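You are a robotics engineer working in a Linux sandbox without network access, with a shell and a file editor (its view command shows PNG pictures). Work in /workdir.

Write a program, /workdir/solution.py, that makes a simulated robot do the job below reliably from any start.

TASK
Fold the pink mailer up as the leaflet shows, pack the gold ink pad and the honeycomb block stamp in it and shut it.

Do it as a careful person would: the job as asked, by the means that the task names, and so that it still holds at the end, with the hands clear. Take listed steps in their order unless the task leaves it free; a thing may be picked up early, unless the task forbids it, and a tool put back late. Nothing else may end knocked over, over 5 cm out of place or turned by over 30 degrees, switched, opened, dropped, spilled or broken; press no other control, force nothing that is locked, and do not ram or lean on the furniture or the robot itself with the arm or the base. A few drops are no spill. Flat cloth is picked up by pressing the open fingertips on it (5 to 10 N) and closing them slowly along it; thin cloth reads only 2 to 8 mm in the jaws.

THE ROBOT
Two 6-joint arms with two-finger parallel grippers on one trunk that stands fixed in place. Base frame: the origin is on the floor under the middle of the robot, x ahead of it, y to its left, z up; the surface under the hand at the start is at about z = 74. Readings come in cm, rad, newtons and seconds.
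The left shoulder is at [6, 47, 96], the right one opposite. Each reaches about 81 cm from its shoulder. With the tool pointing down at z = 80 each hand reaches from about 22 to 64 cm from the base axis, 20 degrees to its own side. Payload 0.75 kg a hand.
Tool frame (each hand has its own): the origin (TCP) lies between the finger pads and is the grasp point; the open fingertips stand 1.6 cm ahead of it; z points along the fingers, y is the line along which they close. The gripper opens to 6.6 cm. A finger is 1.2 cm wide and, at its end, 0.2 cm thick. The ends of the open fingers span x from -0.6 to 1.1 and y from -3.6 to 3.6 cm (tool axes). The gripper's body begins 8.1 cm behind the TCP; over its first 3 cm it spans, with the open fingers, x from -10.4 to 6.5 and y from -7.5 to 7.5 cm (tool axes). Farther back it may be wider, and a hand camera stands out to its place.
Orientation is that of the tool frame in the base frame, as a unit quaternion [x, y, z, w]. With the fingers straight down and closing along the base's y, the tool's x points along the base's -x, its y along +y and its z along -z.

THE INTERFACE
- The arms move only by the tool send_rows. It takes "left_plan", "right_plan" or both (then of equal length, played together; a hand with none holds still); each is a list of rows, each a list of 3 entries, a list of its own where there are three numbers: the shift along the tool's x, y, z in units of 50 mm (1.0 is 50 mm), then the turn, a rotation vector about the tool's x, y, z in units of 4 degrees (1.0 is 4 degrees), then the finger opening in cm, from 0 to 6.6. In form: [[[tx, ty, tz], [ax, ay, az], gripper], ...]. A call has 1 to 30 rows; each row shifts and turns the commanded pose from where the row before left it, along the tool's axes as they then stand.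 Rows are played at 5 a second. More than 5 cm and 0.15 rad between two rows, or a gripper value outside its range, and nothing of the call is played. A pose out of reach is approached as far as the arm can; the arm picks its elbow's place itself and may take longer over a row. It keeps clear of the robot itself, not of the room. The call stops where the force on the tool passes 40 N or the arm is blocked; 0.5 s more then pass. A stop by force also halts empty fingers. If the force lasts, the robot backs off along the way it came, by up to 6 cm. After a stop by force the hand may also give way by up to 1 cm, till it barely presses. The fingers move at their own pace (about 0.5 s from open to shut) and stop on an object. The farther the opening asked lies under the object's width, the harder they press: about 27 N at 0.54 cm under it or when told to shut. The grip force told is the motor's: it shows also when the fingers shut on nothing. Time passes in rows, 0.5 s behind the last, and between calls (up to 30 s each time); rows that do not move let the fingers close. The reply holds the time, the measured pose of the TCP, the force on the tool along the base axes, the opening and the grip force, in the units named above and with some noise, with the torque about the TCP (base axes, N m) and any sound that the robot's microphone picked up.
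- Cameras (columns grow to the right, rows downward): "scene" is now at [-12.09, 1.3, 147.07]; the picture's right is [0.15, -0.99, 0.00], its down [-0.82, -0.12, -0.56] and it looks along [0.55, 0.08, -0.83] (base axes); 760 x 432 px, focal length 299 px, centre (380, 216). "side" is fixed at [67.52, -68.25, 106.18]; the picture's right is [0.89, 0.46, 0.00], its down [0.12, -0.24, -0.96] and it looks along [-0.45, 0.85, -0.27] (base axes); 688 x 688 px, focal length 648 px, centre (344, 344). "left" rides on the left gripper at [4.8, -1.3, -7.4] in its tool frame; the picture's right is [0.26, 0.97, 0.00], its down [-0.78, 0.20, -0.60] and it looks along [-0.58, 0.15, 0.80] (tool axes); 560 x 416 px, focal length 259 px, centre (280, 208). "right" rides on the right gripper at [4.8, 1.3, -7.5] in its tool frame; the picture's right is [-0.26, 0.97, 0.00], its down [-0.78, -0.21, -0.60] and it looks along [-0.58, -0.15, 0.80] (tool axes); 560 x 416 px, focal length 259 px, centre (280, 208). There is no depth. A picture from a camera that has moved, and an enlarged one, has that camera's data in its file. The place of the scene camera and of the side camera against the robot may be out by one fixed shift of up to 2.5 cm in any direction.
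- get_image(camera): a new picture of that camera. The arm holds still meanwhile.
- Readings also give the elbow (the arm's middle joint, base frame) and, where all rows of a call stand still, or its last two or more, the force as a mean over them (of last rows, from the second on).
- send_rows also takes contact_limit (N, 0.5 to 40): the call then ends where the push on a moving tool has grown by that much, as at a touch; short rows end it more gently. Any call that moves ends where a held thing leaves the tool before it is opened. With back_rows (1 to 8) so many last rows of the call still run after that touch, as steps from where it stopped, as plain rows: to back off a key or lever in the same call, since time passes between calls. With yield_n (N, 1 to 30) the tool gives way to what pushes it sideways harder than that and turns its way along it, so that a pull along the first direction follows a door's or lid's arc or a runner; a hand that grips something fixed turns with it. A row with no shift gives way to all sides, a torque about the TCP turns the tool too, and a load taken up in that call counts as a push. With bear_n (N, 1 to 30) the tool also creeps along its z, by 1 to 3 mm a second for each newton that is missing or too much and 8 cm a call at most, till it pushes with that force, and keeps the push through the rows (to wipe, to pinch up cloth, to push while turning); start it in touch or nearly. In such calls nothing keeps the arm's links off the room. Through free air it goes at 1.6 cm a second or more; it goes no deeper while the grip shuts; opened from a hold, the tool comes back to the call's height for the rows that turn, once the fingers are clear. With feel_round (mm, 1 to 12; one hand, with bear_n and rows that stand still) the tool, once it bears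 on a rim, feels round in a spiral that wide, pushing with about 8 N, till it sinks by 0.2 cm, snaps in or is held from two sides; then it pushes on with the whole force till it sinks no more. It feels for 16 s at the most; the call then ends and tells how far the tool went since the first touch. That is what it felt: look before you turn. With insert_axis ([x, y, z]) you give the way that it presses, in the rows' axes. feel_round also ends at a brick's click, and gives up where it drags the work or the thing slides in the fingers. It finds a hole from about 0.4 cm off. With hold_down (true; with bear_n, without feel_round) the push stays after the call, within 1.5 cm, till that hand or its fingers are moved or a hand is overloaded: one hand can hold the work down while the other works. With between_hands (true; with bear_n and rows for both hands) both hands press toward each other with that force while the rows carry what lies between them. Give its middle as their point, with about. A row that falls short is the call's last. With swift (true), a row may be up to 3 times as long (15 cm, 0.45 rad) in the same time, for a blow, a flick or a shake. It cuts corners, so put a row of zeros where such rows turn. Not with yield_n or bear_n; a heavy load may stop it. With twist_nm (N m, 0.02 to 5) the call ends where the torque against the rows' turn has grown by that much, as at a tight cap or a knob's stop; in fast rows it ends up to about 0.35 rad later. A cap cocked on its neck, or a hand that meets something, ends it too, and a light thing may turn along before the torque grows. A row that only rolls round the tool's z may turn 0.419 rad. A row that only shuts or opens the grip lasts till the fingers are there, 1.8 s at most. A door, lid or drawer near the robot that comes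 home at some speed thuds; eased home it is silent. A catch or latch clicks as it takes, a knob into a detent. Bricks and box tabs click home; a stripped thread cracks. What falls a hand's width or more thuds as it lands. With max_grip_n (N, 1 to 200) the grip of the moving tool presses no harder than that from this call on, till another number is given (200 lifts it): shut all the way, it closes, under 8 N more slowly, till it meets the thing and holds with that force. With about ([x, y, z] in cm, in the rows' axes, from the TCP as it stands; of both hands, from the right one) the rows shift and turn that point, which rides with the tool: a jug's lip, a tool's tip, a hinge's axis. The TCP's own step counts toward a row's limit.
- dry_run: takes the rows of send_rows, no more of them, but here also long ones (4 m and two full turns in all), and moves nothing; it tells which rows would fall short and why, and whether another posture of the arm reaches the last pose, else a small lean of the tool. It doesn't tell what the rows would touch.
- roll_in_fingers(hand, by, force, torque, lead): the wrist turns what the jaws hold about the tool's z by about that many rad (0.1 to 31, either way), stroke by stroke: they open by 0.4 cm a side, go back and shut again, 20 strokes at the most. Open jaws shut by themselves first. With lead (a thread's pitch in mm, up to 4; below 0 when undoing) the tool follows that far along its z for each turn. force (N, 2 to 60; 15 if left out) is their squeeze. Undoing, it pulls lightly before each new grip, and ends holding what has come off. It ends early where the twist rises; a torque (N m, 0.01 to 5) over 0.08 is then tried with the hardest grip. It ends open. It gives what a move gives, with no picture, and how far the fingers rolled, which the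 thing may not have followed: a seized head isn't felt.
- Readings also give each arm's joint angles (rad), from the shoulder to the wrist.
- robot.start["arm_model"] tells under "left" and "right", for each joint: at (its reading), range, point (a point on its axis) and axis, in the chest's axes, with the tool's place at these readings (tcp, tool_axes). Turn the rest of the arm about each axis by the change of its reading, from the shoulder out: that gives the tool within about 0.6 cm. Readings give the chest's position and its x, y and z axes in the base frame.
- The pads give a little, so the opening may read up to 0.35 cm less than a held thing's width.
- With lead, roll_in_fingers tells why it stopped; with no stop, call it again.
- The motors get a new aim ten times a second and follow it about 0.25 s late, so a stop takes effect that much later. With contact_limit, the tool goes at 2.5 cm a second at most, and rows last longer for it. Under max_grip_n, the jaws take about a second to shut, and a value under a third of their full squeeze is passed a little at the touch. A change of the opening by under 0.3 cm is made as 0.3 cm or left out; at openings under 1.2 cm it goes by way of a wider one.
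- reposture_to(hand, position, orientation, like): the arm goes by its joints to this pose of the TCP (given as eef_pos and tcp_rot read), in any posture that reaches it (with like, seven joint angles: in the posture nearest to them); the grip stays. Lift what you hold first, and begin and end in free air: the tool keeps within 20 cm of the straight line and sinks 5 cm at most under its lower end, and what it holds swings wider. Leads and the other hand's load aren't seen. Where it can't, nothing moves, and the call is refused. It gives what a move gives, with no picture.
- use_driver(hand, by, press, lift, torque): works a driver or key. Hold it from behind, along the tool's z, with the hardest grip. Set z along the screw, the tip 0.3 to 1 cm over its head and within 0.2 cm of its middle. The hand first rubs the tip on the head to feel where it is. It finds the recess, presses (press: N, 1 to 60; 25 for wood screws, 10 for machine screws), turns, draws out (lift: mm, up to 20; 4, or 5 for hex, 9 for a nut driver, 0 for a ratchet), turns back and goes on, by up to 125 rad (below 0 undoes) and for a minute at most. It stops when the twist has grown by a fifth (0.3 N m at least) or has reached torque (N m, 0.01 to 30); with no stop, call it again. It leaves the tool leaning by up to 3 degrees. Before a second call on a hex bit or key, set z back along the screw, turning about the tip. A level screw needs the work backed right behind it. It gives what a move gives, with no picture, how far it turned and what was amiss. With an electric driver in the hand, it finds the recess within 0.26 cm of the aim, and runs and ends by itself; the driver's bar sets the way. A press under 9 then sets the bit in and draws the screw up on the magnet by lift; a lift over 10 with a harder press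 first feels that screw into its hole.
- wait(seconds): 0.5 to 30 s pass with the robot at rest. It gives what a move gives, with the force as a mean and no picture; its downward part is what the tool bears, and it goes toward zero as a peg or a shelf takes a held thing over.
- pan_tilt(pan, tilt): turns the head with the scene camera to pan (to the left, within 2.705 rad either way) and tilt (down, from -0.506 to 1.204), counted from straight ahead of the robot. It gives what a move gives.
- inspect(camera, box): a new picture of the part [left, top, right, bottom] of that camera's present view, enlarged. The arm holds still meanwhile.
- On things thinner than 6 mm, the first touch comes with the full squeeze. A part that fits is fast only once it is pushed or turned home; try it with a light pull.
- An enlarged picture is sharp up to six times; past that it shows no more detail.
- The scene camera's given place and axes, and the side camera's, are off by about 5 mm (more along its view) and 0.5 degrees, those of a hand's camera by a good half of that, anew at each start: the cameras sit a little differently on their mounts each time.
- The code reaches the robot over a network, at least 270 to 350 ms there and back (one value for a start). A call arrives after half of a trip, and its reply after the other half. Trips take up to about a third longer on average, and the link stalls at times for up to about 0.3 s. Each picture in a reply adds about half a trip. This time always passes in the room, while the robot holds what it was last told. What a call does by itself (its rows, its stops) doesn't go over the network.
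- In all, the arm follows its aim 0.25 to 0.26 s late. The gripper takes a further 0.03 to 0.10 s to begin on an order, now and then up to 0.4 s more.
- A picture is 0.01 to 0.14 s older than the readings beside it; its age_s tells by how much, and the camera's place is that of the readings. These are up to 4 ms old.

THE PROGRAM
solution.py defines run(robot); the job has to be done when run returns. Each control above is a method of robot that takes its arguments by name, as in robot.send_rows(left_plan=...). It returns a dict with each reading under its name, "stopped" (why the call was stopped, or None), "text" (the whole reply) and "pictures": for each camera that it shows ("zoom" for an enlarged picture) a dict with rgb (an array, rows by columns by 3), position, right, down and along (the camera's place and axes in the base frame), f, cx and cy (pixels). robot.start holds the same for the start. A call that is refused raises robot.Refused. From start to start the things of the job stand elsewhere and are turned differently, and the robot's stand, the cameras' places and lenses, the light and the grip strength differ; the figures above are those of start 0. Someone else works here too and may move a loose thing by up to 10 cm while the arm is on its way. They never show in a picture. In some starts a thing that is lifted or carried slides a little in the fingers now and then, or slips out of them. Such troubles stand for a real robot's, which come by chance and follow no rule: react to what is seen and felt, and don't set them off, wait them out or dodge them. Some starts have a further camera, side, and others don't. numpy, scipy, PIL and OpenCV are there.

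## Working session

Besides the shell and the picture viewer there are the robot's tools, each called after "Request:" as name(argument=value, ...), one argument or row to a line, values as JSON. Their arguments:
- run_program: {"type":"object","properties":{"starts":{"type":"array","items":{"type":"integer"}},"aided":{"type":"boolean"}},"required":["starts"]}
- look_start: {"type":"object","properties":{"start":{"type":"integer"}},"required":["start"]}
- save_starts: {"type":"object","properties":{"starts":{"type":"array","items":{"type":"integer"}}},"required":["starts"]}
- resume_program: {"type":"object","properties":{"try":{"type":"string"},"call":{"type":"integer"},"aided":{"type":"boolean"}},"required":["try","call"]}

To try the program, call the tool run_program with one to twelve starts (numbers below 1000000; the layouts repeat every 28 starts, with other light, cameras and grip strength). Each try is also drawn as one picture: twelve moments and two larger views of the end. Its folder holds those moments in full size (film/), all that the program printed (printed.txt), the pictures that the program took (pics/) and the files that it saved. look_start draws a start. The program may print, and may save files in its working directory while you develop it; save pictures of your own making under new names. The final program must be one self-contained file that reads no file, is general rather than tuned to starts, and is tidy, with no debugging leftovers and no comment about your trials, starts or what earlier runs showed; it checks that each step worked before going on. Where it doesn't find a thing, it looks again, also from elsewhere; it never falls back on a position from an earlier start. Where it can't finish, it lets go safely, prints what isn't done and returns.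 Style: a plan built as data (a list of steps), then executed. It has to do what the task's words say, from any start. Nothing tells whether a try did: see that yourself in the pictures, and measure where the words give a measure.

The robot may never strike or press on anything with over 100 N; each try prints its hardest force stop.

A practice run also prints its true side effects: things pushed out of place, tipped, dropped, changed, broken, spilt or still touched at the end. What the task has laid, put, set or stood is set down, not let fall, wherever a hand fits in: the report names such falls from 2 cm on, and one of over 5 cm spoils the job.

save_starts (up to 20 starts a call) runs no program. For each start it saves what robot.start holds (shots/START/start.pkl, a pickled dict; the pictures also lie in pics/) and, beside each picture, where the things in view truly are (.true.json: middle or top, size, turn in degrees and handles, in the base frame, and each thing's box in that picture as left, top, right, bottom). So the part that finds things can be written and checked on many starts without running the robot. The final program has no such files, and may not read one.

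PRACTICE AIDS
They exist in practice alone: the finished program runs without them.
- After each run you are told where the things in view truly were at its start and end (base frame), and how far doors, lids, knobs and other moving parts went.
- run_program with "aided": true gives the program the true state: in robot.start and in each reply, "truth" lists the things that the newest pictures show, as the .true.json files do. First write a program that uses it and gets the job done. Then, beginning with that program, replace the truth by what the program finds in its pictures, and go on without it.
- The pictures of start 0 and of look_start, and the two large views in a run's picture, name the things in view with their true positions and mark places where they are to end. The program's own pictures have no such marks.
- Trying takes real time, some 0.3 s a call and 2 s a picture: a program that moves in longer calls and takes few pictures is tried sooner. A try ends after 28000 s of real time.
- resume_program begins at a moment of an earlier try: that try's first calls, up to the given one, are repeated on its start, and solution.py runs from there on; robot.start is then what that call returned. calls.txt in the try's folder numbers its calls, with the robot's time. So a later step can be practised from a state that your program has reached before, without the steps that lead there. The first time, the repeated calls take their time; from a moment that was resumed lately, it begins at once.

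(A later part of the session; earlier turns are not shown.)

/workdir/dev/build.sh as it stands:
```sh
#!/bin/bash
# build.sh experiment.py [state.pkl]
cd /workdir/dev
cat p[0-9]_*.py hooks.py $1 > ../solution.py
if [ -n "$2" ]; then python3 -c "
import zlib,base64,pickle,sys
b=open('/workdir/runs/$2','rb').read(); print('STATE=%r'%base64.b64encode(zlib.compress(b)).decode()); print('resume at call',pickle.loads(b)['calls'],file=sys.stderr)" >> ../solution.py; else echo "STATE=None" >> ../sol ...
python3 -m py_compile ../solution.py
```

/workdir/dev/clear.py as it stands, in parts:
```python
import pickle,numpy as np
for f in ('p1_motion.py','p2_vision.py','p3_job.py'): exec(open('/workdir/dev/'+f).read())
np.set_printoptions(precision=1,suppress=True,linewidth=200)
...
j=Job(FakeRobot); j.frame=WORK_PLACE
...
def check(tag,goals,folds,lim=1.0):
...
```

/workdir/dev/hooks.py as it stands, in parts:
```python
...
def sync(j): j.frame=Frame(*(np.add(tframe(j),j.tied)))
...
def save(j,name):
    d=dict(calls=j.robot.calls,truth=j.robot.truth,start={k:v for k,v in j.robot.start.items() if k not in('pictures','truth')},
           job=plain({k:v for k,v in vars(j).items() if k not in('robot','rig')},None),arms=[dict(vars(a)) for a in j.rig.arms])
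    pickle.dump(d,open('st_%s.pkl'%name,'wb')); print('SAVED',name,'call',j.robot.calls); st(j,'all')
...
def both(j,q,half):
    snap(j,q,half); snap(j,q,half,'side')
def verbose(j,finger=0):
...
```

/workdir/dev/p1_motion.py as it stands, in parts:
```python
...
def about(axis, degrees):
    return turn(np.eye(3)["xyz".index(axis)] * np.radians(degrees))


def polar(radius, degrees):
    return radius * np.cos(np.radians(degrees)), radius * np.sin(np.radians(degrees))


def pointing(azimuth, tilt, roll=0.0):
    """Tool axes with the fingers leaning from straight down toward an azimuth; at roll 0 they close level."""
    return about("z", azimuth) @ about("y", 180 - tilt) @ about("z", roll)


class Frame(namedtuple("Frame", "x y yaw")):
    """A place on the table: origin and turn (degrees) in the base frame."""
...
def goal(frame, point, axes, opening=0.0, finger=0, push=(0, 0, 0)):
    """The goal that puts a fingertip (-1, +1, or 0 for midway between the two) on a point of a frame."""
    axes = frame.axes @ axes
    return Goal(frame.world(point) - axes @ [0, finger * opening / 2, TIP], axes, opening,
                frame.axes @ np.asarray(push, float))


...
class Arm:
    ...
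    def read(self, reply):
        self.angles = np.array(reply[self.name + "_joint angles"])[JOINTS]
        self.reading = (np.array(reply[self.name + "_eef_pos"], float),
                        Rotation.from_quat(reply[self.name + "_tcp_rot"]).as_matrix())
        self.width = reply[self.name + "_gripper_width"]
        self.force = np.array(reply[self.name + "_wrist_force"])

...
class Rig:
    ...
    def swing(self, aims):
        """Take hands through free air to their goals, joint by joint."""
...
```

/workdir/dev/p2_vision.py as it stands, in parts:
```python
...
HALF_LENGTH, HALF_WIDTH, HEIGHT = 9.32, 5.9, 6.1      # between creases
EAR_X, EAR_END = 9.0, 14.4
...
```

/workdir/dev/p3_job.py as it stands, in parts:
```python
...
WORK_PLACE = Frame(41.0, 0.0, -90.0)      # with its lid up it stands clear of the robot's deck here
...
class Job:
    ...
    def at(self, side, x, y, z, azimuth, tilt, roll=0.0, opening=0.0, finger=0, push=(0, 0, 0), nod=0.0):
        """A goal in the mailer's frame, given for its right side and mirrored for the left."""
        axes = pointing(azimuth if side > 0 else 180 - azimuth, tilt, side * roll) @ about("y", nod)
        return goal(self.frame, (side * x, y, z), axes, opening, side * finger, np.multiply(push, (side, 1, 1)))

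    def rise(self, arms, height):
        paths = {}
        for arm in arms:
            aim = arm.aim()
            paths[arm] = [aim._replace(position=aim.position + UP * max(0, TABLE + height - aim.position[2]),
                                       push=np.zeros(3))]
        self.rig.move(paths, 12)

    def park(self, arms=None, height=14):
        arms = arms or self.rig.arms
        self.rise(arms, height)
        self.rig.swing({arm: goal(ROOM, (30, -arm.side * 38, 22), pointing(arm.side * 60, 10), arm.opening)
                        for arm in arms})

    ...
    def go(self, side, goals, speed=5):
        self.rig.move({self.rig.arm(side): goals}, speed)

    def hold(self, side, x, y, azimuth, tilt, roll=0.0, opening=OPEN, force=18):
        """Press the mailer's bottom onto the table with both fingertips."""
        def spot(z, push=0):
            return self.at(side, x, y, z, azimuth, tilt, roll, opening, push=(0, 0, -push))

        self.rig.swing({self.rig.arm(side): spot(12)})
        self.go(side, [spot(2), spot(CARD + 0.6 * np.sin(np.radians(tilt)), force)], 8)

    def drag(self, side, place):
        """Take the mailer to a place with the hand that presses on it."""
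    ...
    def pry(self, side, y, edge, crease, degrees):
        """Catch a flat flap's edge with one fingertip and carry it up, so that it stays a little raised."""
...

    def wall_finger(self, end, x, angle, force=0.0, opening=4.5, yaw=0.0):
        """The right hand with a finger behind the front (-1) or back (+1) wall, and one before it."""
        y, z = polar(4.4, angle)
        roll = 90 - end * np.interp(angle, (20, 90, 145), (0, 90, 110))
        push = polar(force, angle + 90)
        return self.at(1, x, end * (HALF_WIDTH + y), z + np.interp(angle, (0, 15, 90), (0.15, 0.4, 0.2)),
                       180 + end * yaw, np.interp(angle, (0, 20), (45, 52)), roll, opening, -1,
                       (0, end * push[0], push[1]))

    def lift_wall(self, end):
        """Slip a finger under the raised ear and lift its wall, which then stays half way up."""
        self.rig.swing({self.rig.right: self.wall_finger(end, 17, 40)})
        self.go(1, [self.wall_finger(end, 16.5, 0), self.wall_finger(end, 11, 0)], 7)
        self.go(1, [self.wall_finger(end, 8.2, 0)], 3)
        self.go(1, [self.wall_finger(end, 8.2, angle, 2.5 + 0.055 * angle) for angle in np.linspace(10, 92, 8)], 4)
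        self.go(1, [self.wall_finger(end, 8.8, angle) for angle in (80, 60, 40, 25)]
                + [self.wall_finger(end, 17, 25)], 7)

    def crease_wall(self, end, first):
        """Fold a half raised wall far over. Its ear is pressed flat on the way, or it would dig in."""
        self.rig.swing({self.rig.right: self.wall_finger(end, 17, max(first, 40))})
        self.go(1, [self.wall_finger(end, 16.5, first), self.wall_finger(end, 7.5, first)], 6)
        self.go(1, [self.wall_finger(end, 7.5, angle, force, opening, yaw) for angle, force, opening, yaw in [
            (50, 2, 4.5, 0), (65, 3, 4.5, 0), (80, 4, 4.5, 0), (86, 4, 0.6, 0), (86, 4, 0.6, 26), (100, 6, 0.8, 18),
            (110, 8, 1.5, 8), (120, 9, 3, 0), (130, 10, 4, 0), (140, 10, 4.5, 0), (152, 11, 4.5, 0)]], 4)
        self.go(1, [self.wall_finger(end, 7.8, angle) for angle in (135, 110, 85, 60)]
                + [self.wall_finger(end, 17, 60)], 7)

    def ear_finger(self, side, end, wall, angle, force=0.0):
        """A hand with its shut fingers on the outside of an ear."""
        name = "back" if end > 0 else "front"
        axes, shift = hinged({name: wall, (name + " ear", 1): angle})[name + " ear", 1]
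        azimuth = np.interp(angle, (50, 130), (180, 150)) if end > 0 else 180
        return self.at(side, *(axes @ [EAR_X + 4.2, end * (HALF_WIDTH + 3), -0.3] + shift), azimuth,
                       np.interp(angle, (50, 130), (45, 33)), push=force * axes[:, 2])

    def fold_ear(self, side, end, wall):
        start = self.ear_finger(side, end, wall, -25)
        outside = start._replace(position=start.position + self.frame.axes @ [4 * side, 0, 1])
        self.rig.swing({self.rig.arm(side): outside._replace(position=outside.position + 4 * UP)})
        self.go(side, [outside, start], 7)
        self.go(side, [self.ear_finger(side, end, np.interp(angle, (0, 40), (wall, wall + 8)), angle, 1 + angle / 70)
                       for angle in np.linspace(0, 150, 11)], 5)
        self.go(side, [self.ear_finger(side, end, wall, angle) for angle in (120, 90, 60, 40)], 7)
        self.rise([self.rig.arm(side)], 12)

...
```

```bash
cd /workdir/dev
python3 - <<'E'
s=open('p3_job.py').read()
a=s.index('    def wall_finger'); b=s.index('    def lift_wall')
s=s[:a]+'''    def wall_finger(self, end, x, angle, force=0.0, opening=4.5, yaw=0.0):
        """The right hand with a finger behind the front (-1) or back (+1) wall, and one before it."""
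        y, z = polar(np.interp(angle, (90, 130), (4.4, 4.8)), angle)
        roll = 90 - end * np.interp(angle, (20, 90, 160), (0, 90, 125 if end > 0 else 95))
        push = polar(force, np.interp(angle, (0, 110, 120, 170), (90, 200, 245, 260)))
        return self.at(1, x, end * (HALF_WIDTH + y), z + np.interp(angle, (0, 15, 90), (0.15, 0.4, 0.2)),
                       180 + end * yaw, np.interp(angle, (0, 20), (45, 52)), roll, opening, -1,
                       (0, end * push[0], push[1]))

'''+s[b:]
a=s.index('    def crease_wall'); b=s.index('    def ear_finger')
s=s[:a]+'''    def crease_wall(self, end, first):
        """Fold a half raised wall far over. Its ear is pressed flat on the way, or it would dig in."""
        gap = 1.2 if end > 0 else 4.5
        self.rig.swing({self.rig.right: self.wall_finger(end, 17, max(first, 40))})
        self.go(1, [self.wall_finger(end, 16.5, first), self.wall_finger(end, 7.5, first)], 6)
        self.go(1, [self.wall_finger(end, 7.5, angle, force, opening, yaw) for angle, force, opening, yaw in [
            (50, 2, 4.5, 0), (65, 3, 4.5, 0), (80, 4, 4.5, 0), (86, 4, 0.6, 0), (86, 4, 0.6, 26), (100, 6, 0.8, 18),
            (110, 7, 1.2, 8), (122, 9, 1.2, 0)]], 4)
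        if end > 0:
            aim = self.rig.left.aim()._replace(push=np.zeros(3))
            self.go(-1, [aim._replace(position=aim.position + self.frame.axes @ shift)
                         for shift in ([0, 0, 0.3], [-1, 0, 1.5], [-22, 2, 3])], 10)
        self.go(1, [self.wall_finger(end, 7.5, angle, 11, gap) for angle in (130, 140, 150, 160, 168)], 4)
        self.go(1, [self.wall_finger(end, 7.8, angle, 0, opening)
                    for angle, opening in ((150, gap), (130, gap), (110, 3), (90, 4.5), (65, 4.5))]
                + [self.wall_finger(end, 17, 65)], 6)

'''+s[b:]
s=s.replace("start = self.ear_finger(side, end, wall, -25)","start = self.ear_finger(side, end, wall, -50)").replace("for angle in np.linspace(0, 150, 11)], 5)","for angle in np.linspace(-25, 150, 12)], 5)")
open('p3_job.py','w').write(s)
E
cat > x4.py <<'E'
def experiment(j):
    R=j.rig.right; L=j.rig.left; verbose(j,-1)
    j.hold(-1,1,-1.5,125,45,180); sync(j)
    j.crease_wall(1,25); j.rise([R,L],12); sync(j); save(j,'back')
    j.hold(-1,0,-2.5,90,8,180); sync(j)
    j.drag(-1,WORK_PLACE); j.rise([L],12); sync(j)
    j.hold(-1,1,2,90,14,180); sync(j)
    j.pry(1,-8.6,EAR_END,EAR_X,50); sync(j)
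    j.lift_wall(-1); sync(j)
    j.crease_wall(-1,25)
    j.park(); sync(j); save(j,'walls'); both(j,(0,4,8),20)
E
./build.sh x4.py 022_start3/st_slid.pkl
```

```text
resume at call 101
```

Request:
resume_program(
  try="022_start3",
  call=101,
  aided=true,
)

```text
start 3: the program ran to its end; ended at 225 s after 10 calls; force stops 0; side effects: parcel is still touched; parcel back is still touched; parcel right dust is still touched; picture: runs/027_start3/film.png
truly, at the start (base frame, cm): pink mailer middle [29.5, 0.7, 74.1], turned -120.0 degrees; gold ink pad middle [39.5, 32.0, 74.9], turned 152.0 degrees; pink mailer inside top [29.8, 0.5, 74.3], turned -120.0 degrees; honeycomb block stamp middle [36.8, -35.5, 74.9], turned -96.0 degrees; pink mailer right lid wing middle [39.8, -17.2, 74.1], turned to 0.0 degrees (shut 90.0, open 0.0); pink mailer right back ear middle [31.4, -13.8, 74.1], turned to 0.0 degrees (shut 90.0, open 0.0); pink mailer lid middle [44.9, -8.1, 74.1], turned to -0.0 degrees (shut 90.0, open 0.0); pink mailer left front ear middle [27.6, 15.2, 74.1], turned to -0.0 degrees (shut 90.0, open 0.0); pink mailer left outer wall middle [35.6, 11.5, 74.1], turned to -0.0 degrees (shut 90.0, open 0.0); pink mailer left wall top middle [37.3, 14.4, 74.1], turned to 0.0 degrees (shut 90.0, open 0.0); pink mailer back wall middle [37.3, -3.7, 74.1], turned to -0.0 degrees (shut 90.0, open 0.0); pink mailer left inner wall middle [39.0, 17.3, 74.1], turned to 0.0 degrees (shut 90.0, open 0.0); pink mailer tuck flap middle [52.2, -12.3, 74.1], turned to -0.0 degrees (shut 90.0, open 0.0); pink mailer right outer wall middle [23.3, -10.1, 74.1], turned to -0.0 degrees (shut 90.0, open 0.0); pink mailer right wall top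 middle [21.7, -13.0, 74.1], turned to 0.0 degrees (shut 90.0, open 0.0); pink mailer right inner wall middle [20.0, -15.9, 74.1], turned to 0.0 degrees (shut 90.0, open 0.0)
truly, at the end (base frame, cm): pink mailer middle [36.3, -1.2, 74.1], turned -92.0 degrees; gold ink pad middle [39.5, 32.0, 74.9], turned 152.0 degrees; pink mailer inside top [36.7, -1.2, 74.3], turned -92.0 degrees; honeycomb block stamp middle [36.8, -35.5, 74.9], turned -96.0 degrees; pink mailer right back ear middle [40.6, -13.0, 76.8], turned to -2.9 degrees (shut 90.0, open 0.0); pink mailer front wall middle [27.4, -0.9, 74.2], turned to 0.3 degrees (shut 90.0, open 0.0); pink mailer right lid wing middle [37.0, -11.7, 85.0], turned to -11.3 degrees (shut 90.0, open 0.0); pink mailer right outer wall middle [35.9, -13.6, 74.2], turned to 0.1 degrees (shut 90.0, open 0.0); pink mailer back wall middle [40.8, -1.4, 76.9], turned to 117.3 degrees (shut 90.0, open 0.0); pink mailer right wall top middle [35.7, -17.0, 74.2], turned to -0.0 degrees (shut 90.0, open 0.0); pink mailer lid middle [37.0, -1.2, 84.8], turned to -2.2 degrees (shut 90.0, open 0.0); pink mailer left outer wall middle [36.8, 11.2, 74.2], turned to 0.2 degrees (shut 90.0, open 0.0); pink mailer left front ear middle [28.0, 10.7, 74.2], turned to 0.1 degrees (shut 90.0, open 0.0); pink mailer right inner wall middle [35.6, -20.3, 74.2], turned to -0.0 degrees (shut 90.0, open 0.0); pink mailer left back ear middle [41.4, 10.2, 76.7], turned to 0.0 degrees (shut 90.0, open 0.0); pink mailer left lid wing middle [37.4, 9.2, 84.9], turned to 0.1 degrees (shut 90.0, open 0.0)
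truly, parts that move: pink mailer right lid wing turns from 90 (shut) to 0 (open) degrees: 0 at the start, -11.3 to 0 on the way, -11.3 at the end; pink mailer right back ear turns from 90 (shut) to 0 (open) degrees: 0 at the start, -2.9 to 45.1 on the way, -2.9 at the end; pink mailer lid turns from 90 (shut) to 0 (open) degrees: -0 at the start, -2.2 to -0 on the way, -2.2 at the end; pink mailer left front ear turns from 90 (shut) to 0 (open) degrees: -0 at the start, -0 to 0.1 on the way, 0.1 at the end; pink mailer left outer wall turns from 90 (shut) to 0 (open) degrees: -0 at the start, -0 to 0.2 on the way, 0.2 at the end; pink mailer left wall top turns from 90 (shut) to 0 (open) degrees: 0 at the start, 0 to 0 on the way, -0 at the end; pink mailer back wall turns from 90 (shut) to 0 (open) degrees: -0 at the start, -0 to 117.3 on the way, 117.3 at the end; pink mailer left inner wall turns from 90 (shut) to 0 (open) degrees: 0 at the start, 0 to 0 on the way, -0 at the end
105 hold | B=31 Rbe=20 | 36.6 -0.9 74.1 -91 t0 l[ 1.8 -3.6  0.6] e[ 0.1 -0.2 -0.2] F[-11  -6  26] w6.55
109 crease_wall | B=36 Rbe=32 | 36.6 -0.9 74.1 -91 t0 r[ 8.3 10.6  2.3] e[0.8 0.7 0. ] F[ 8 -5  3] w4.51
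111 crease_wall | B=117 lid=-2 Rbe=-3 Rwing=-11 | 36.3 -1.2 74.1 -92 t0 r[8.1 3.8 3.9] e[ 0.5  0.4 -0.2] F[-2 10  4] w1.06
111 crease_wall |  | 36.3 -1.2 74.1 -92 t0 l[ 2.  -3.9  0.6] e[ 0.4 -0.4 -0.2] F[-7 -2 21] w6.55
FAILED the left hand cannot reach [37. 23. 79.] [('experiment', 849), ('crease_wall', 697), ('go', 636), ('move', 843), ('move', 225)]
```

```bash
cd /workdir/dev; cat > c2.py <<'E'
exec(open('clear.py').read())
j.frame=Frame(36.3,-1.2,-92)
f={'back':120}
for x,y,z,az,t in ((1,-1.5,.7,125,45),(3,-1.5,2,125,45),(8,-1,2.5,125,45),(14,0,3,125,45),(22,0,3,125,45),
                   (4,-1.5,2,135,45),(9,-1.5,2.5,150,45),(14,-1.5,3,165,45),(20,-1.5,4,180,45),(1,-1.5,.7,140,45),(1,-1.5,.7,150,45)):
    check(str((x,y,z,az,t)),{-1:j.at(-1,x,y,z,az,t,180,6.6)},f,1.0)
E
python3 c2.py
```

```text
(1, -1.5, 0.7, 125, 45) | L q=[  66   41  104 -106   21  -51], f+1/front 0.9, cam/lid 0.8, dummy/table 0.6, dummy/deck 0.9
(3, -1.5, 2, 125, 45) | L q=[  65   37  109 -111   21  -47], cam/lid 0.2, cam/tuck 0.7, dummy/deck 1.0
(8, -1, 2.5, 125, 45) | L q=[  61   33  119 -129   21  -32], cam/wingL THRU
(14, 0, 3, 125, 45) | L q=[  53   28  129 -150   23  -17]
(22, 0, 3, 125, 45) | L q=None
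(4, -1.5, 2, 135, 45) | L q=[  61   36  113 -143   16  -26], f-1/wingL 0.4, rail/wingL -0.1, cam/lid -0.1, cam/tuck 0.7, cam/wingL -0.1
(9, -1.5, 2.5, 150, 45) | L q=[ 50  31 123 154  20  16], f-1/wingL 0.6, cam/wingL THRU
(14, -1.5, 3, 165, 45) | L q=[ 37  29 126 113  30  33]
(20, -1.5, 4, 180, 45) | L q=[ 23  27 126  82  42  40]
(1, -1.5, 0.7, 140, 45) | L q=[  61   40  107 -151   13  -22], f-1/lid 0.6, f-1/wingL 0.7, f+1/front 0.7, rail/lid 0.9, rail/wingL -0.1, cam/lid 0.1, dummy/table 0.6, dummy/front earL 0.3
(1, -1.5, 0.7, 150, 45) | L q=[ 57  40 107 164  13  12], f-1/back 0.7, f-1/lid -0.1, f-1/wingL 0.0, f+1/front 0.6, rail/lid -0.0, rail/wingL THRU, cam/lid -0.0, dummy/table 0.6, dummy/front earL 0.3
```

```bash
cd /workdir/dev; python3 - <<'E'
s=open('p3_job.py').read()
s=s.replace("for shift in ([0, 0, 0.3], [-1, 0, 1.5], [-22, 2, 3])], 10)","for shift in ([0, 0, 0.3], [0, -0.5, 2], [-24, 1, 4])], 10)")
open('p3_job.py','w').write(s)
E
cat > c2.py <<'E'
exec(open('clear.py').read())
j.frame=Frame(36.3,-1.2,-92)
f={'back':118}
for x,y,z in ((-3,-8.3,.4),(8,-8.3,3),(21,-7.5,4.4)):
    check(str((x,y,z)),{-1:j.at(-1,x,y,z,180,0,180,5),1:j.wall_finger(1,7.5,122,0,1.2)},f,1.0)
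for a in (140,160,168): check(str(a),{1:j.wall_finger(1,7.5,a,0,1.2)},{'back':a},.5)
j.frame=WORK_PLACE
for a in (140,168): check(str(a),{-1:j.at(-1,1,2,.4,90,14,180,6.6),1:j.wall_finger(-1,7.5,a,0,4.5)},{'back':78,'front':a},.5)
E
python3 c2.py; sed -i 's/j.hold(-1,1,-1.5,125,45,180)/j.hold(-1,-3,-8.3,180,0,180,5)/' x4.py; ./build.sh x4.py 022_start3/st_slid.pkl
```

```text
(-3, -8.3, 0.4) | L q=[ 67  55  59   0  66 155], f-1/front 0.1, f+1/front 0.1, rail/lid 0.0, wrist/tuck 0.3, R q=[  33   36  112   95   40 -154], f-1/back THRU, f-1/lid -0.0, f-1/back earR -0.1, f-1/wingR 0.1, f+1/back 0.8, f+1/lid 0.7, f+1/back earR 0.6, f+1/wingR THRU, rail/wingR 0.4, hands 5.5
(8, -8.3, 3) | L q=[ 61  35  93   0  52 149], rail/lid THRU, rail/tuck 0.6, rail/wingL THRU, wrist/tuck 0.3, R q=[  33   36  112   95   40 -154], f-1/back THRU, f-1/lid -0.0, f-1/back earR -0.1, f-1/wingR 0.1, f+1/back 0.8, f+1/lid 0.7, f+1/back earR 0.6, f+1/wingR THRU, rail/wingR 0.4, hands 13.2
(21, -7.5, 4.4) | L q=[ 49  20 118   0  42 137], R q=[  33   36  112   95   40 -154], f-1/back THRU, f-1/lid -0.0, f-1/back earR -0.1, f-1/wingR 0.1, f+1/back 0.8, f+1/lid 0.7, f+1/back earR 0.6, f+1/wingR THRU, rail/wingR 0.4, hands 24.9
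140 | R q=[  34   37  114   99   40 -167], f-1/back -0.1, f-1/back earR 0.2, f+1/back 0.1, f+1/lid -0.0, f+1/back earR -0.1, f+1/wingR THRU
160 | R q=None, f-1/back -0.1, f-1/back earR 0.2, f+1/back -0.1, f+1/lid -0.1, f+1/back earR THRU, f+1/wingR -0.1
168 | R q=None, f-1/back -0.1, f-1/back earR 0.1, f+1/back THRU, f+1/lid -0.1, f+1/back earR THRU, f+1/wingR -0.1, f+1/outerR 0.1
140 | L q=[  55   57   57  -13   59 -118], f-1/front 0.3, f+1/front 0.3, R q=[ 33  41 104  89  42  51], f-1/front -0.1, f-1/front earR -0.1, hands 3.1
168 | L q=[  55   57   57  -13   59 -118], f-1/front 0.5, f+1/front 0.5, R q=[ 32  45 101  90  42  51], f-1/front THRU, f-1/front earR -0.1, dummy/table -1.2, dummy/innerR 0.4, hands 3.9resume at call 101
```

Request:
resume_program(
  try="022_start3",
  call=101,
  aided=true,
)

```text
start 3: the program ran to its end; ended at 237 s after 14 calls; force stops 0; side effects: parcel right back ear is still touched; parcel right dust is still touched; picture: runs/028_start3/film.png
truly, at the start (base frame, cm): pink mailer middle [29.5, 0.7, 74.1], turned -120.0 degrees; gold ink pad middle [39.5, 32.0, 74.9], turned 152.0 degrees; pink mailer inside top [29.8, 0.5, 74.3], turned -120.0 degrees; honeycomb block stamp middle [36.8, -35.5, 74.9], turned -96.0 degrees; pink mailer right lid wing middle [39.8, -17.2, 74.1], turned to 0.0 degrees (shut 90.0, open 0.0); pink mailer right back ear middle [31.4, -13.8, 74.1], turned to 0.0 degrees (shut 90.0, open 0.0); pink mailer lid middle [44.9, -8.1, 74.1], turned to -0.0 degrees (shut 90.0, open 0.0); pink mailer left front ear middle [27.6, 15.2, 74.1], turned to -0.0 degrees (shut 90.0, open 0.0); pink mailer left outer wall middle [35.6, 11.5, 74.1], turned to -0.0 degrees (shut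 90.0, open 0.0); pink mailer left wall top middle [37.3, 14.4, 74.1], turned to 0.0 degrees (shut 90.0, open 0.0); pink mailer back wall middle [37.3, -3.7, 74.1], turned to -0.0 degrees (shut 90.0, open 0.0); pink mailer left inner wall middle [39.0, 17.3, 74.1], turned to 0.0 degrees (shut 90.0, open 0.0); pink mailer tuck flap middle [52.2, -12.3, 74.1], turned to -0.0 degrees (shut 90.0, open 0.0); pink mailer right outer wall middle [23.3, -10.1, 74.1], turned to -0.0 degrees (shut 90.0, open 0.0); pink mailer right wall top middle [21.7, -13.0, 74.1], turned to 0.0 degrees (shut 90.0, open 0.0); pink mailer right inner wall middle [20.0, -15.9, 74.1], turned to 0.0 degrees (shut 90.0, open 0.0)
truly, at the end (base frame, cm): pink mailer middle [33.1, 0.8, 74.1], turned -97.0 degrees; gold ink pad middle [39.5, 32.0, 74.9], turned 152.0 degrees; pink mailer inside top [33.5, 0.7, 74.3], turned -97.0 degrees; honeycomb block stamp middle [36.8, -35.5, 74.9], turned -96.0 degrees; pink mailer right back ear middle [37.9, -11.6, 77.0], turned to 0.1 degrees (shut 90.0, open 0.0); pink mailer right outer wall middle [31.5, -11.5, 74.2], turned to 0.0 degrees (shut 90.0, open 0.0); pink mailer right lid wing middle [39.2, -10.6, 86.0], turned to 3.7 degrees (shut 90.0, open 0.0); pink mailer left inner wall middle [35.5, 19.7, 74.2], turned to 0.0 degrees (shut 90.0, open 0.0); pink mailer left wall top middle [35.1, 16.4, 74.2], turned to 0.0 degrees (shut 90.0, open 0.0); pink mailer right wall top middle [31.1, -14.9, 74.2], turned to 0.3 degrees (shut 90.0, open 0.0); pink mailer left front ear middle [25.8, 13.4, 74.2], turned to 0.0 degrees (shut 90.0, open 0.0); pink mailer back wall middle [39.4, 0.0, 77.2], turned to 81.4 degrees (shut 90.0, open 0.0); pink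 mailer left outer wall middle [34.6, 13.1, 74.2], turned to 0.1 degrees (shut 90.0, open 0.0); pink mailer right inner wall middle [30.7, -18.2, 74.2], turned to 0.0 degrees (shut 90.0, open 0.0); pink mailer lid middle [40.7, -0.2, 85.9], turned to 0.3 degrees (shut 90.0, open 0.0); pink mailer left back ear middle [40.8, 11.5, 77.0], turned to 0.0 degrees (shut 90.0, open 0.0)
truly, parts that move: pink mailer right lid wing turns from 90 (shut) to 0 (open) degrees: 0 at the start, -3.7 to 3.7 on the way, 3.7 at the end; pink mailer right back ear turns from 90 (shut) to 0 (open) degrees: 0 at the start, 0 to 32.4 on the way, 0.1 at the end; pink mailer lid turns from 90 (shut) to 0 (open) degrees: -0 at the start, -0.8 to 0.3 on the way, 0.3 at the end; pink mailer left front ear turns from 90 (shut) to 0 (open) degrees: -0 at the start, -0 to -0 on the way, 0 at the end; pink mailer left outer wall turns from 90 (shut) to 0 (open) degrees: -0 at the start, -0 to 0.4 on the way, 0.1 at the end; pink mailer left wall top turns from 90 (shut) to 0 (open) degrees: 0 at the start, 0 to 0 on the way, 0 at the end; pink mailer back wall turns from 90 (shut) to 0 (open) degrees: -0 at the start, -0 to 118.1 on the way, 81.4 at the end; pink mailer left inner wall turns from 90 (shut) to 0 (open) degrees: 0 at the start, 0 to 0 on the way, 0 at the end
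107 hold | B=31 Rbe=20 | 36.5 -0.8 74.2 -91 t0 l[  3.1 -10.8   0.4] e[ 0.1 -0.   0.1] F[-1  1 24] w4.97
111 crease_wall | B=35 Rbe=32 | 36.5 -0.5 74.2 -90 t0 r[ 8.1 10.5  2.2] e[ 0.6  0.6 -0. ] F[ 6 -6  3] w4.51
113 crease_wall | B=118 Rbe=2 Rwing=-4 | 36.4 -0.7 74.1 -91 t0 r[8.8 4.3 3.4] e[ 1.2  0.9 -0.8] F[ 0 11  1] w1.20
115 crease_wall | B=81 Rbe=0 Rwing=4 | 33.1 0.8 74.1 -97 t0 l[-21.   -9.9   4.2] e[ 0.  -0.1 -0.1] F[ 4  4 -4] w4.99
115 crease_wall |  | 33.1 0.8 74.1 -97 t0 r[7.8 2.4 3.1] e[ 0.3 -0.9 -1. ] F[-1  3  1] w1.10
FAILED the right hand cannot reach [ 37. -10.  77.] [('experiment', 849), ('crease_wall', 699), ('go', 636), ('move', 843), ('move', 225)]
```

```bash
cd /workdir/dev
python3 - <<'E'
s=open('p3_job.py').read()
s=s.replace("(0, 90, 125 if end > 0 else 95))","(0, 90, 90))")
s=s.replace("push = polar(force, np.interp(angle, (0, 110, 120, 170), (90, 200, 245, 260)))","push = polar(force, angle + 90)")
a=s.index('    def crease_wall'); b=s.index('    def ear_finger')
s=s[:a]+'''    def flatten_ear(self, end):
        """Bring a half raised wall upright between the fingers and press its ear flat, or it would dig in."""
        self.rig.swing({self.rig.right: self.wall_finger(end, 17, 40)})
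        self.go(1, [self.wall_finger(end, 16.5, 25), self.wall_finger(end, 7.2, 25)], 6)
        self.go(1, [self.wall_finger(end, 7.2, angle, force, opening, yaw) for angle, force, opening, yaw in [
            (50, 2, 4.5, 0), (65, 3, 4.5, 0), (80, 4, 4.5, 0), (86, 4, 0.7, 0), (86, 4, 0.7, 26), (86, 4, 0.7, 0)]], 4)

    def wall_grip(self, angle, opening, push=(0, 0, 0)):
        """The right hand with the back wall between its fingers."""
        y, z = polar(4.4, angle)
        axes = about("x", np.interp(angle, (90, 125, 170), (0, 28, 25))) @ pointing(180, 50)
        return goal(self.frame, (7.0, HALF_WIDTH + y, z + 0.15), axes, opening, push=push)

    def crease_back_wall(self):
        self.go(1, [self.wall_grip(88, 0, (0, -4, 0))] * 5)
        self.go(1, [self.wall_grip(100, 0, (0, -5, -6)), self.wall_grip(114, 0, (0, -3, -17))], 3)
        aim = self.rig.left.aim()._replace(push=np.zeros(3))
        self.go(-1, [aim._replace(position=aim.position + self.frame.axes @ shift)
                     for shift in ([0, 0, 0.3], [0, -1, 1.5], [-24, 0, 3])], 10)
        for angle, opening in ((125, 0), (135, 0), (145, 0), (155, 1.0), (166, 1.2)):
            self.go(1, [self.wall_grip(angle, opening, (0, -1.5, -16))], 3)
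        self.go(1, [self.wall_grip(145, 1.2), self.wall_grip(120, 2), self.wall_grip(90, 4.5),
                    self.wall_finger(1, 8, 70), self.wall_finger(1, 17, 70)], 5)

    def crease_front_wall(self):
        self.go(1, [self.wall_finger(-1, 7.5, angle, force, opening, yaw) for angle, force, opening, yaw in [
            (100, 6, 0.8, 10), (110, 7, 1.5, 5), (125, 9, 4.5, 0), (140, 10, 4.5, 0), (155, 11, 4.5, 0),
            (168, 12, 4.5, 0)]], 4)
        self.go(1, [self.wall_finger(-1, 7.8, angle) for angle in (150, 130, 110, 90, 65)]
                + [self.wall_finger(-1, 17, 65)], 6)

'''+s[b:]
s=s.replace("180 + end * yaw, np.interp(angle, (0, 20), (45, 52))","180 + end * yaw, np.interp(angle, (0, 20, 110, 160), (45, 52, 52, 35))")
open('p3_job.py','w').write(s)
E
cat > c2.py <<'E'
exec(open('clear.py').read())
j.frame=Frame(36.3,-1.2,-92)
for a in (90,114,135,166): check(str(a),{1:j.wall_grip(a,0.3)},{'back':a},.7)
j.frame=WORK_PLACE
for a in (140,168): check(str(a),{-1:j.at(-1,1,2,.4,90,14,180,6.6),1:j.wall_finger(-1,7.5,a,0,4.5)},{'back':78,'front':a},.5)
E
python3 c2.py
cat > x4.py <<'E'
def experiment(j):
    R=j.rig.right; L=j.rig.left; verbose(j,-1)
    j.hold(-1,-3,-8.3,180,0,180,5); sync(j)
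    j.flatten_ear(1); j.crease_back_wall(); j.rise([R,L],12); sync(j); save(j,'back')
    j.hold(-1,0,-2.5,90,8,180); sync(j)
    j.drag(-1,WORK_PLACE); j.rise([L],12); sync(j)
    j.hold(-1,2,2,90,14,180); sync(j)
    j.pry(1,-8.6,EAR_END,EAR_X,50); sync(j)
    j.lift_wall(-1); sync(j)
    j.flatten_ear(-1); j.crease_front_wall()
    j.park(); sync(j); save(j,'walls'); both(j,(0,4,8),20)
E
./build.sh x4.py 022_start3/st_slid.pkl
```

```text
90 | R q=[  32   38  104   85   40 -127], f-1/back -0.0, f-1/lid -0.0, f-1/back earR -0.0, f-1/wingR 0.1, f+1/back 0.0, f+1/lid 0.0, f+1/back earR 0.0, f+1/wingR 0.1, rail/wingR THRU, dummy/tuck 0.4, wrist/wingR 0.1
114 | R q=None, f-1/back -0.0, f-1/lid 0.1, f-1/back earR 0.0, f-1/wingR 0.2, f+1/back -0.1, f+1/lid -0.1, f+1/back earR -0.1, f+1/wingR -0.1, rail/wingR THRU, dummy/tuck 0.4, wrist/wingR 0.3
135 | R q=None, f-1/back -0.1, f-1/lid 0.5, f-1/back earR 0.1, f-1/wingR 0.6, f+1/back THRU, f+1/lid THRU, f+1/back earR -0.1, f+1/wingR THRU, rail/wingR THRU, wrist/wingR 0.5
166 | R q=None, f-1/back -0.1, f-1/back earR 0.1, f+1/back THRU, f+1/lid 0.3, f+1/back earR THRU, f+1/wingR 0.3, rail/wingR 0.1
140 | L q=[  55   57   57  -13   59 -118], f-1/front 0.3, f+1/front 0.3, R q=[ 36  38 100  70  35  68], f-1/front -0.1, f-1/front earR 0.1, rail/wingR 0.5, hands 2.7
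168 | L q=[  55   57   57  -13   59 -118], f-1/front 0.5, f+1/front 0.5, R q=[37 42 95 55 34 82], f-1/front -0.1, f-1/front earR 0.2, rail/wingR THRU, hands 1.1resume at call 101
```

Request:
resume_program(
  try="022_start3",
  call=101,
  aided=true,
)

```text
start 3: the program ran to its end; ended at 240 s after 18 calls; force stops 0; side effects: parcel back is still touched; parcel right dust is still touched; parcel right back ear is still touched; picture: runs/029_start3/film.png
truly, at the start (base frame, cm): pink mailer middle [29.5, 0.7, 74.1], turned -120.0 degrees; gold ink pad middle [39.5, 32.0, 74.9], turned 152.0 degrees; pink mailer inside top [29.8, 0.5, 74.3], turned -120.0 degrees; honeycomb block stamp middle [36.8, -35.5, 74.9], turned -96.0 degrees; pink mailer right lid wing middle [39.8, -17.2, 74.1], turned to 0.0 degrees (shut 90.0, open 0.0); pink mailer right back ear middle [31.4, -13.8, 74.1], turned to 0.0 degrees (shut 90.0, open 0.0); pink mailer lid middle [44.9, -8.1, 74.1], turned to -0.0 degrees (shut 90.0, open 0.0); pink mailer left front ear middle [27.6, 15.2, 74.1], turned to -0.0 degrees (shut 90.0, open 0.0); pink mailer left outer wall middle [35.6, 11.5, 74.1], turned to -0.0 degrees (shut 90.0, open 0.0); pink mailer left wall top middle [37.3, 14.4, 74.1], turned to 0.0 degrees (shut 90.0, open 0.0); pink mailer back wall middle [37.3, -3.7, 74.1], turned to -0.0 degrees (shut 90.0, open 0.0); pink mailer left inner wall middle [39.0, 17.3, 74.1], turned to 0.0 degrees (shut 90.0, open 0.0); pink mailer tuck flap middle [52.2, -12.3, 74.1], turned to -0.0 degrees (shut 90.0, open 0.0); pink mailer right outer wall middle [23.3, -10.1, 74.1], turned to -0.0 degrees (shut 90.0, open 0.0); pink mailer right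 wall top middle [21.7, -13.0, 74.1], turned to 0.0 degrees (shut 90.0, open 0.0); pink mailer right inner wall middle [20.0, -15.9, 74.1], turned to 0.0 degrees (shut 90.0, open 0.0)
truly, at the end (base frame, cm): pink mailer middle [36.0, -0.6, 74.1], turned -94.0 degrees; gold ink pad middle [39.5, 32.0, 74.9], turned 152.0 degrees; pink mailer inside top [36.4, -0.6, 74.3], turned -94.0 degrees; honeycomb block stamp middle [36.8, -35.5, 74.9], turned -96.0 degrees; pink mailer right back ear middle [40.3, -12.5, 76.9], turned to -1.9 degrees (shut 90.0, open 0.0); pink mailer right outer wall middle [35.3, -13.0, 74.2], turned to 0.1 degrees (shut 90.0, open 0.0); pink mailer right lid wing middle [37.4, -11.1, 85.5], turned to -9.8 degrees (shut 90.0, open 0.0); pink mailer right wall top middle [35.1, -16.3, 74.2], turned to -0.0 degrees (shut 90.0, open 0.0); pink mailer back wall middle [40.9, -0.9, 77.0], turned to 110.4 degrees (shut 90.0, open 0.0); pink mailer left inner wall middle [37.2, 18.5, 74.2], turned to -0.0 degrees (shut 90.0, open 0.0); pink mailer left front ear middle [28.0, 11.6, 74.2], turned to 0.1 degrees (shut 90.0, open 0.0); pink mailer left wall top middle [37.0, 15.2, 74.2], turned to -0.0 degrees (shut 90.0, open 0.0); pink mailer right inner wall middle [34.9, -19.7, 74.2], turned to -0.0 degrees (shut 90.0, open 0.0); pink mailer lid middle [37.7, -0.7, 85.2], turned to 0.8 degrees (shut 90.0, open 0.0); pink mailer left outer wall middle [36.8, 11.8, 74.2], turned to 0.2 degrees (shut 90.0, open 0.0); pink mailer right front ear middle [26.5, -11.6, 74.2], turned to 0.1 degrees (shut 90.0, open 0.0)
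truly, parts that move: pink mailer right lid wing turns from 90 (shut) to 0 (open) degrees: 0 at the start, -9.8 to 0.5 on the way, -9.8 at the end; pink mailer right back ear turns from 90 (shut) to 0 (open) degrees: 0 at the start, -1.9 to 32.9 on the way, -1.9 at the end; pink mailer lid turns from 90 (shut) to 0 (open) degrees: -0 at the start, -1.1 to 0.8 on the way, 0.8 at the end; pink mailer left front ear turns from 90 (shut) to 0 (open) degrees: -0 at the start, -0 to 0.1 on the way, 0.1 at the end; pink mailer left outer wall turns from 90 (shut) to 0 (open) degrees: -0 at the start, -0 to 0.3 on the way, 0.2 at the end; pink mailer left wall top turns from 90 (shut) to 0 (open) degrees: 0 at the start, 0 to 0 on the way, -0 at the end; pink mailer back wall turns from 90 (shut) to 0 (open) degrees: -0 at the start, -0 to 110.7 on the way, 110.4 at the end; pink mailer left inner wall turns from 90 (shut) to 0 (open) degrees: 0 at the start, 0 to 0 on the way, -0 at the end
107 hold | B=31 Rbe=20 | 36.5 -0.8 74.2 -91 t0 l[  2.7 -10.9   0.4] e[-0.3 -0.1  0.1] F[ 0  1 29] w4.99
111 flatten_ear | B=36 Rbe=33 | 36.5 -0.6 74.2 -90 t0 r[ 7.9 10.6  2.2] e[ 0.7  0.7 -0.1] F[ 7 -6  3] w4.51
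113 flatten_ear | B=77 F=6 Rbe=3 | 36.5 -0.6 74.8 -90 t6 r[7.7 6.6 4.5] e[ 0.5  0.3 -0.1] F[-3 11 -4] w0.72
  [115] left_mean force: [-0.64, 3.31, 28.57] / right_mean force: [-0.48, -6.44, 0.16]
115 crease_back_wall | B=83 | 36.5 -0.6 74.7 -90 t5 r[7.7 6.3 4.3] e[ 0.7  0.1 -0.3] F[7 0 0] w0.22
117 crease_back_wall | B=111 F=0 Rwing=-8 | 36.3 -1.0 74.1 -91 t0 r[8.3 4.8 3. ] e[ 1.2  0.6 -1.1] F[-2 11  4] w0.22
119 crease_back_wall | Rbe=-2 Rwing=-10 | 36.0 -0.6 74.1 -94 t0 l[-21.  -10.7   3.2] e[ 0.   0.1 -0.1] F[ 5  4 -3] w4.99
119 crease_back_wall |  | 36.0 -0.6 74.1 -94 t0 r[8.1 4.2 3. ] e[ 1.  -0.1 -1.1] F[0 5 8] w0.22
FAILED the right hand cannot reach [39. -9. 79.] [('experiment', 863), ('crease_back_wall', 707), ('go', 636), ('move', 857), ('move', 225)]
```

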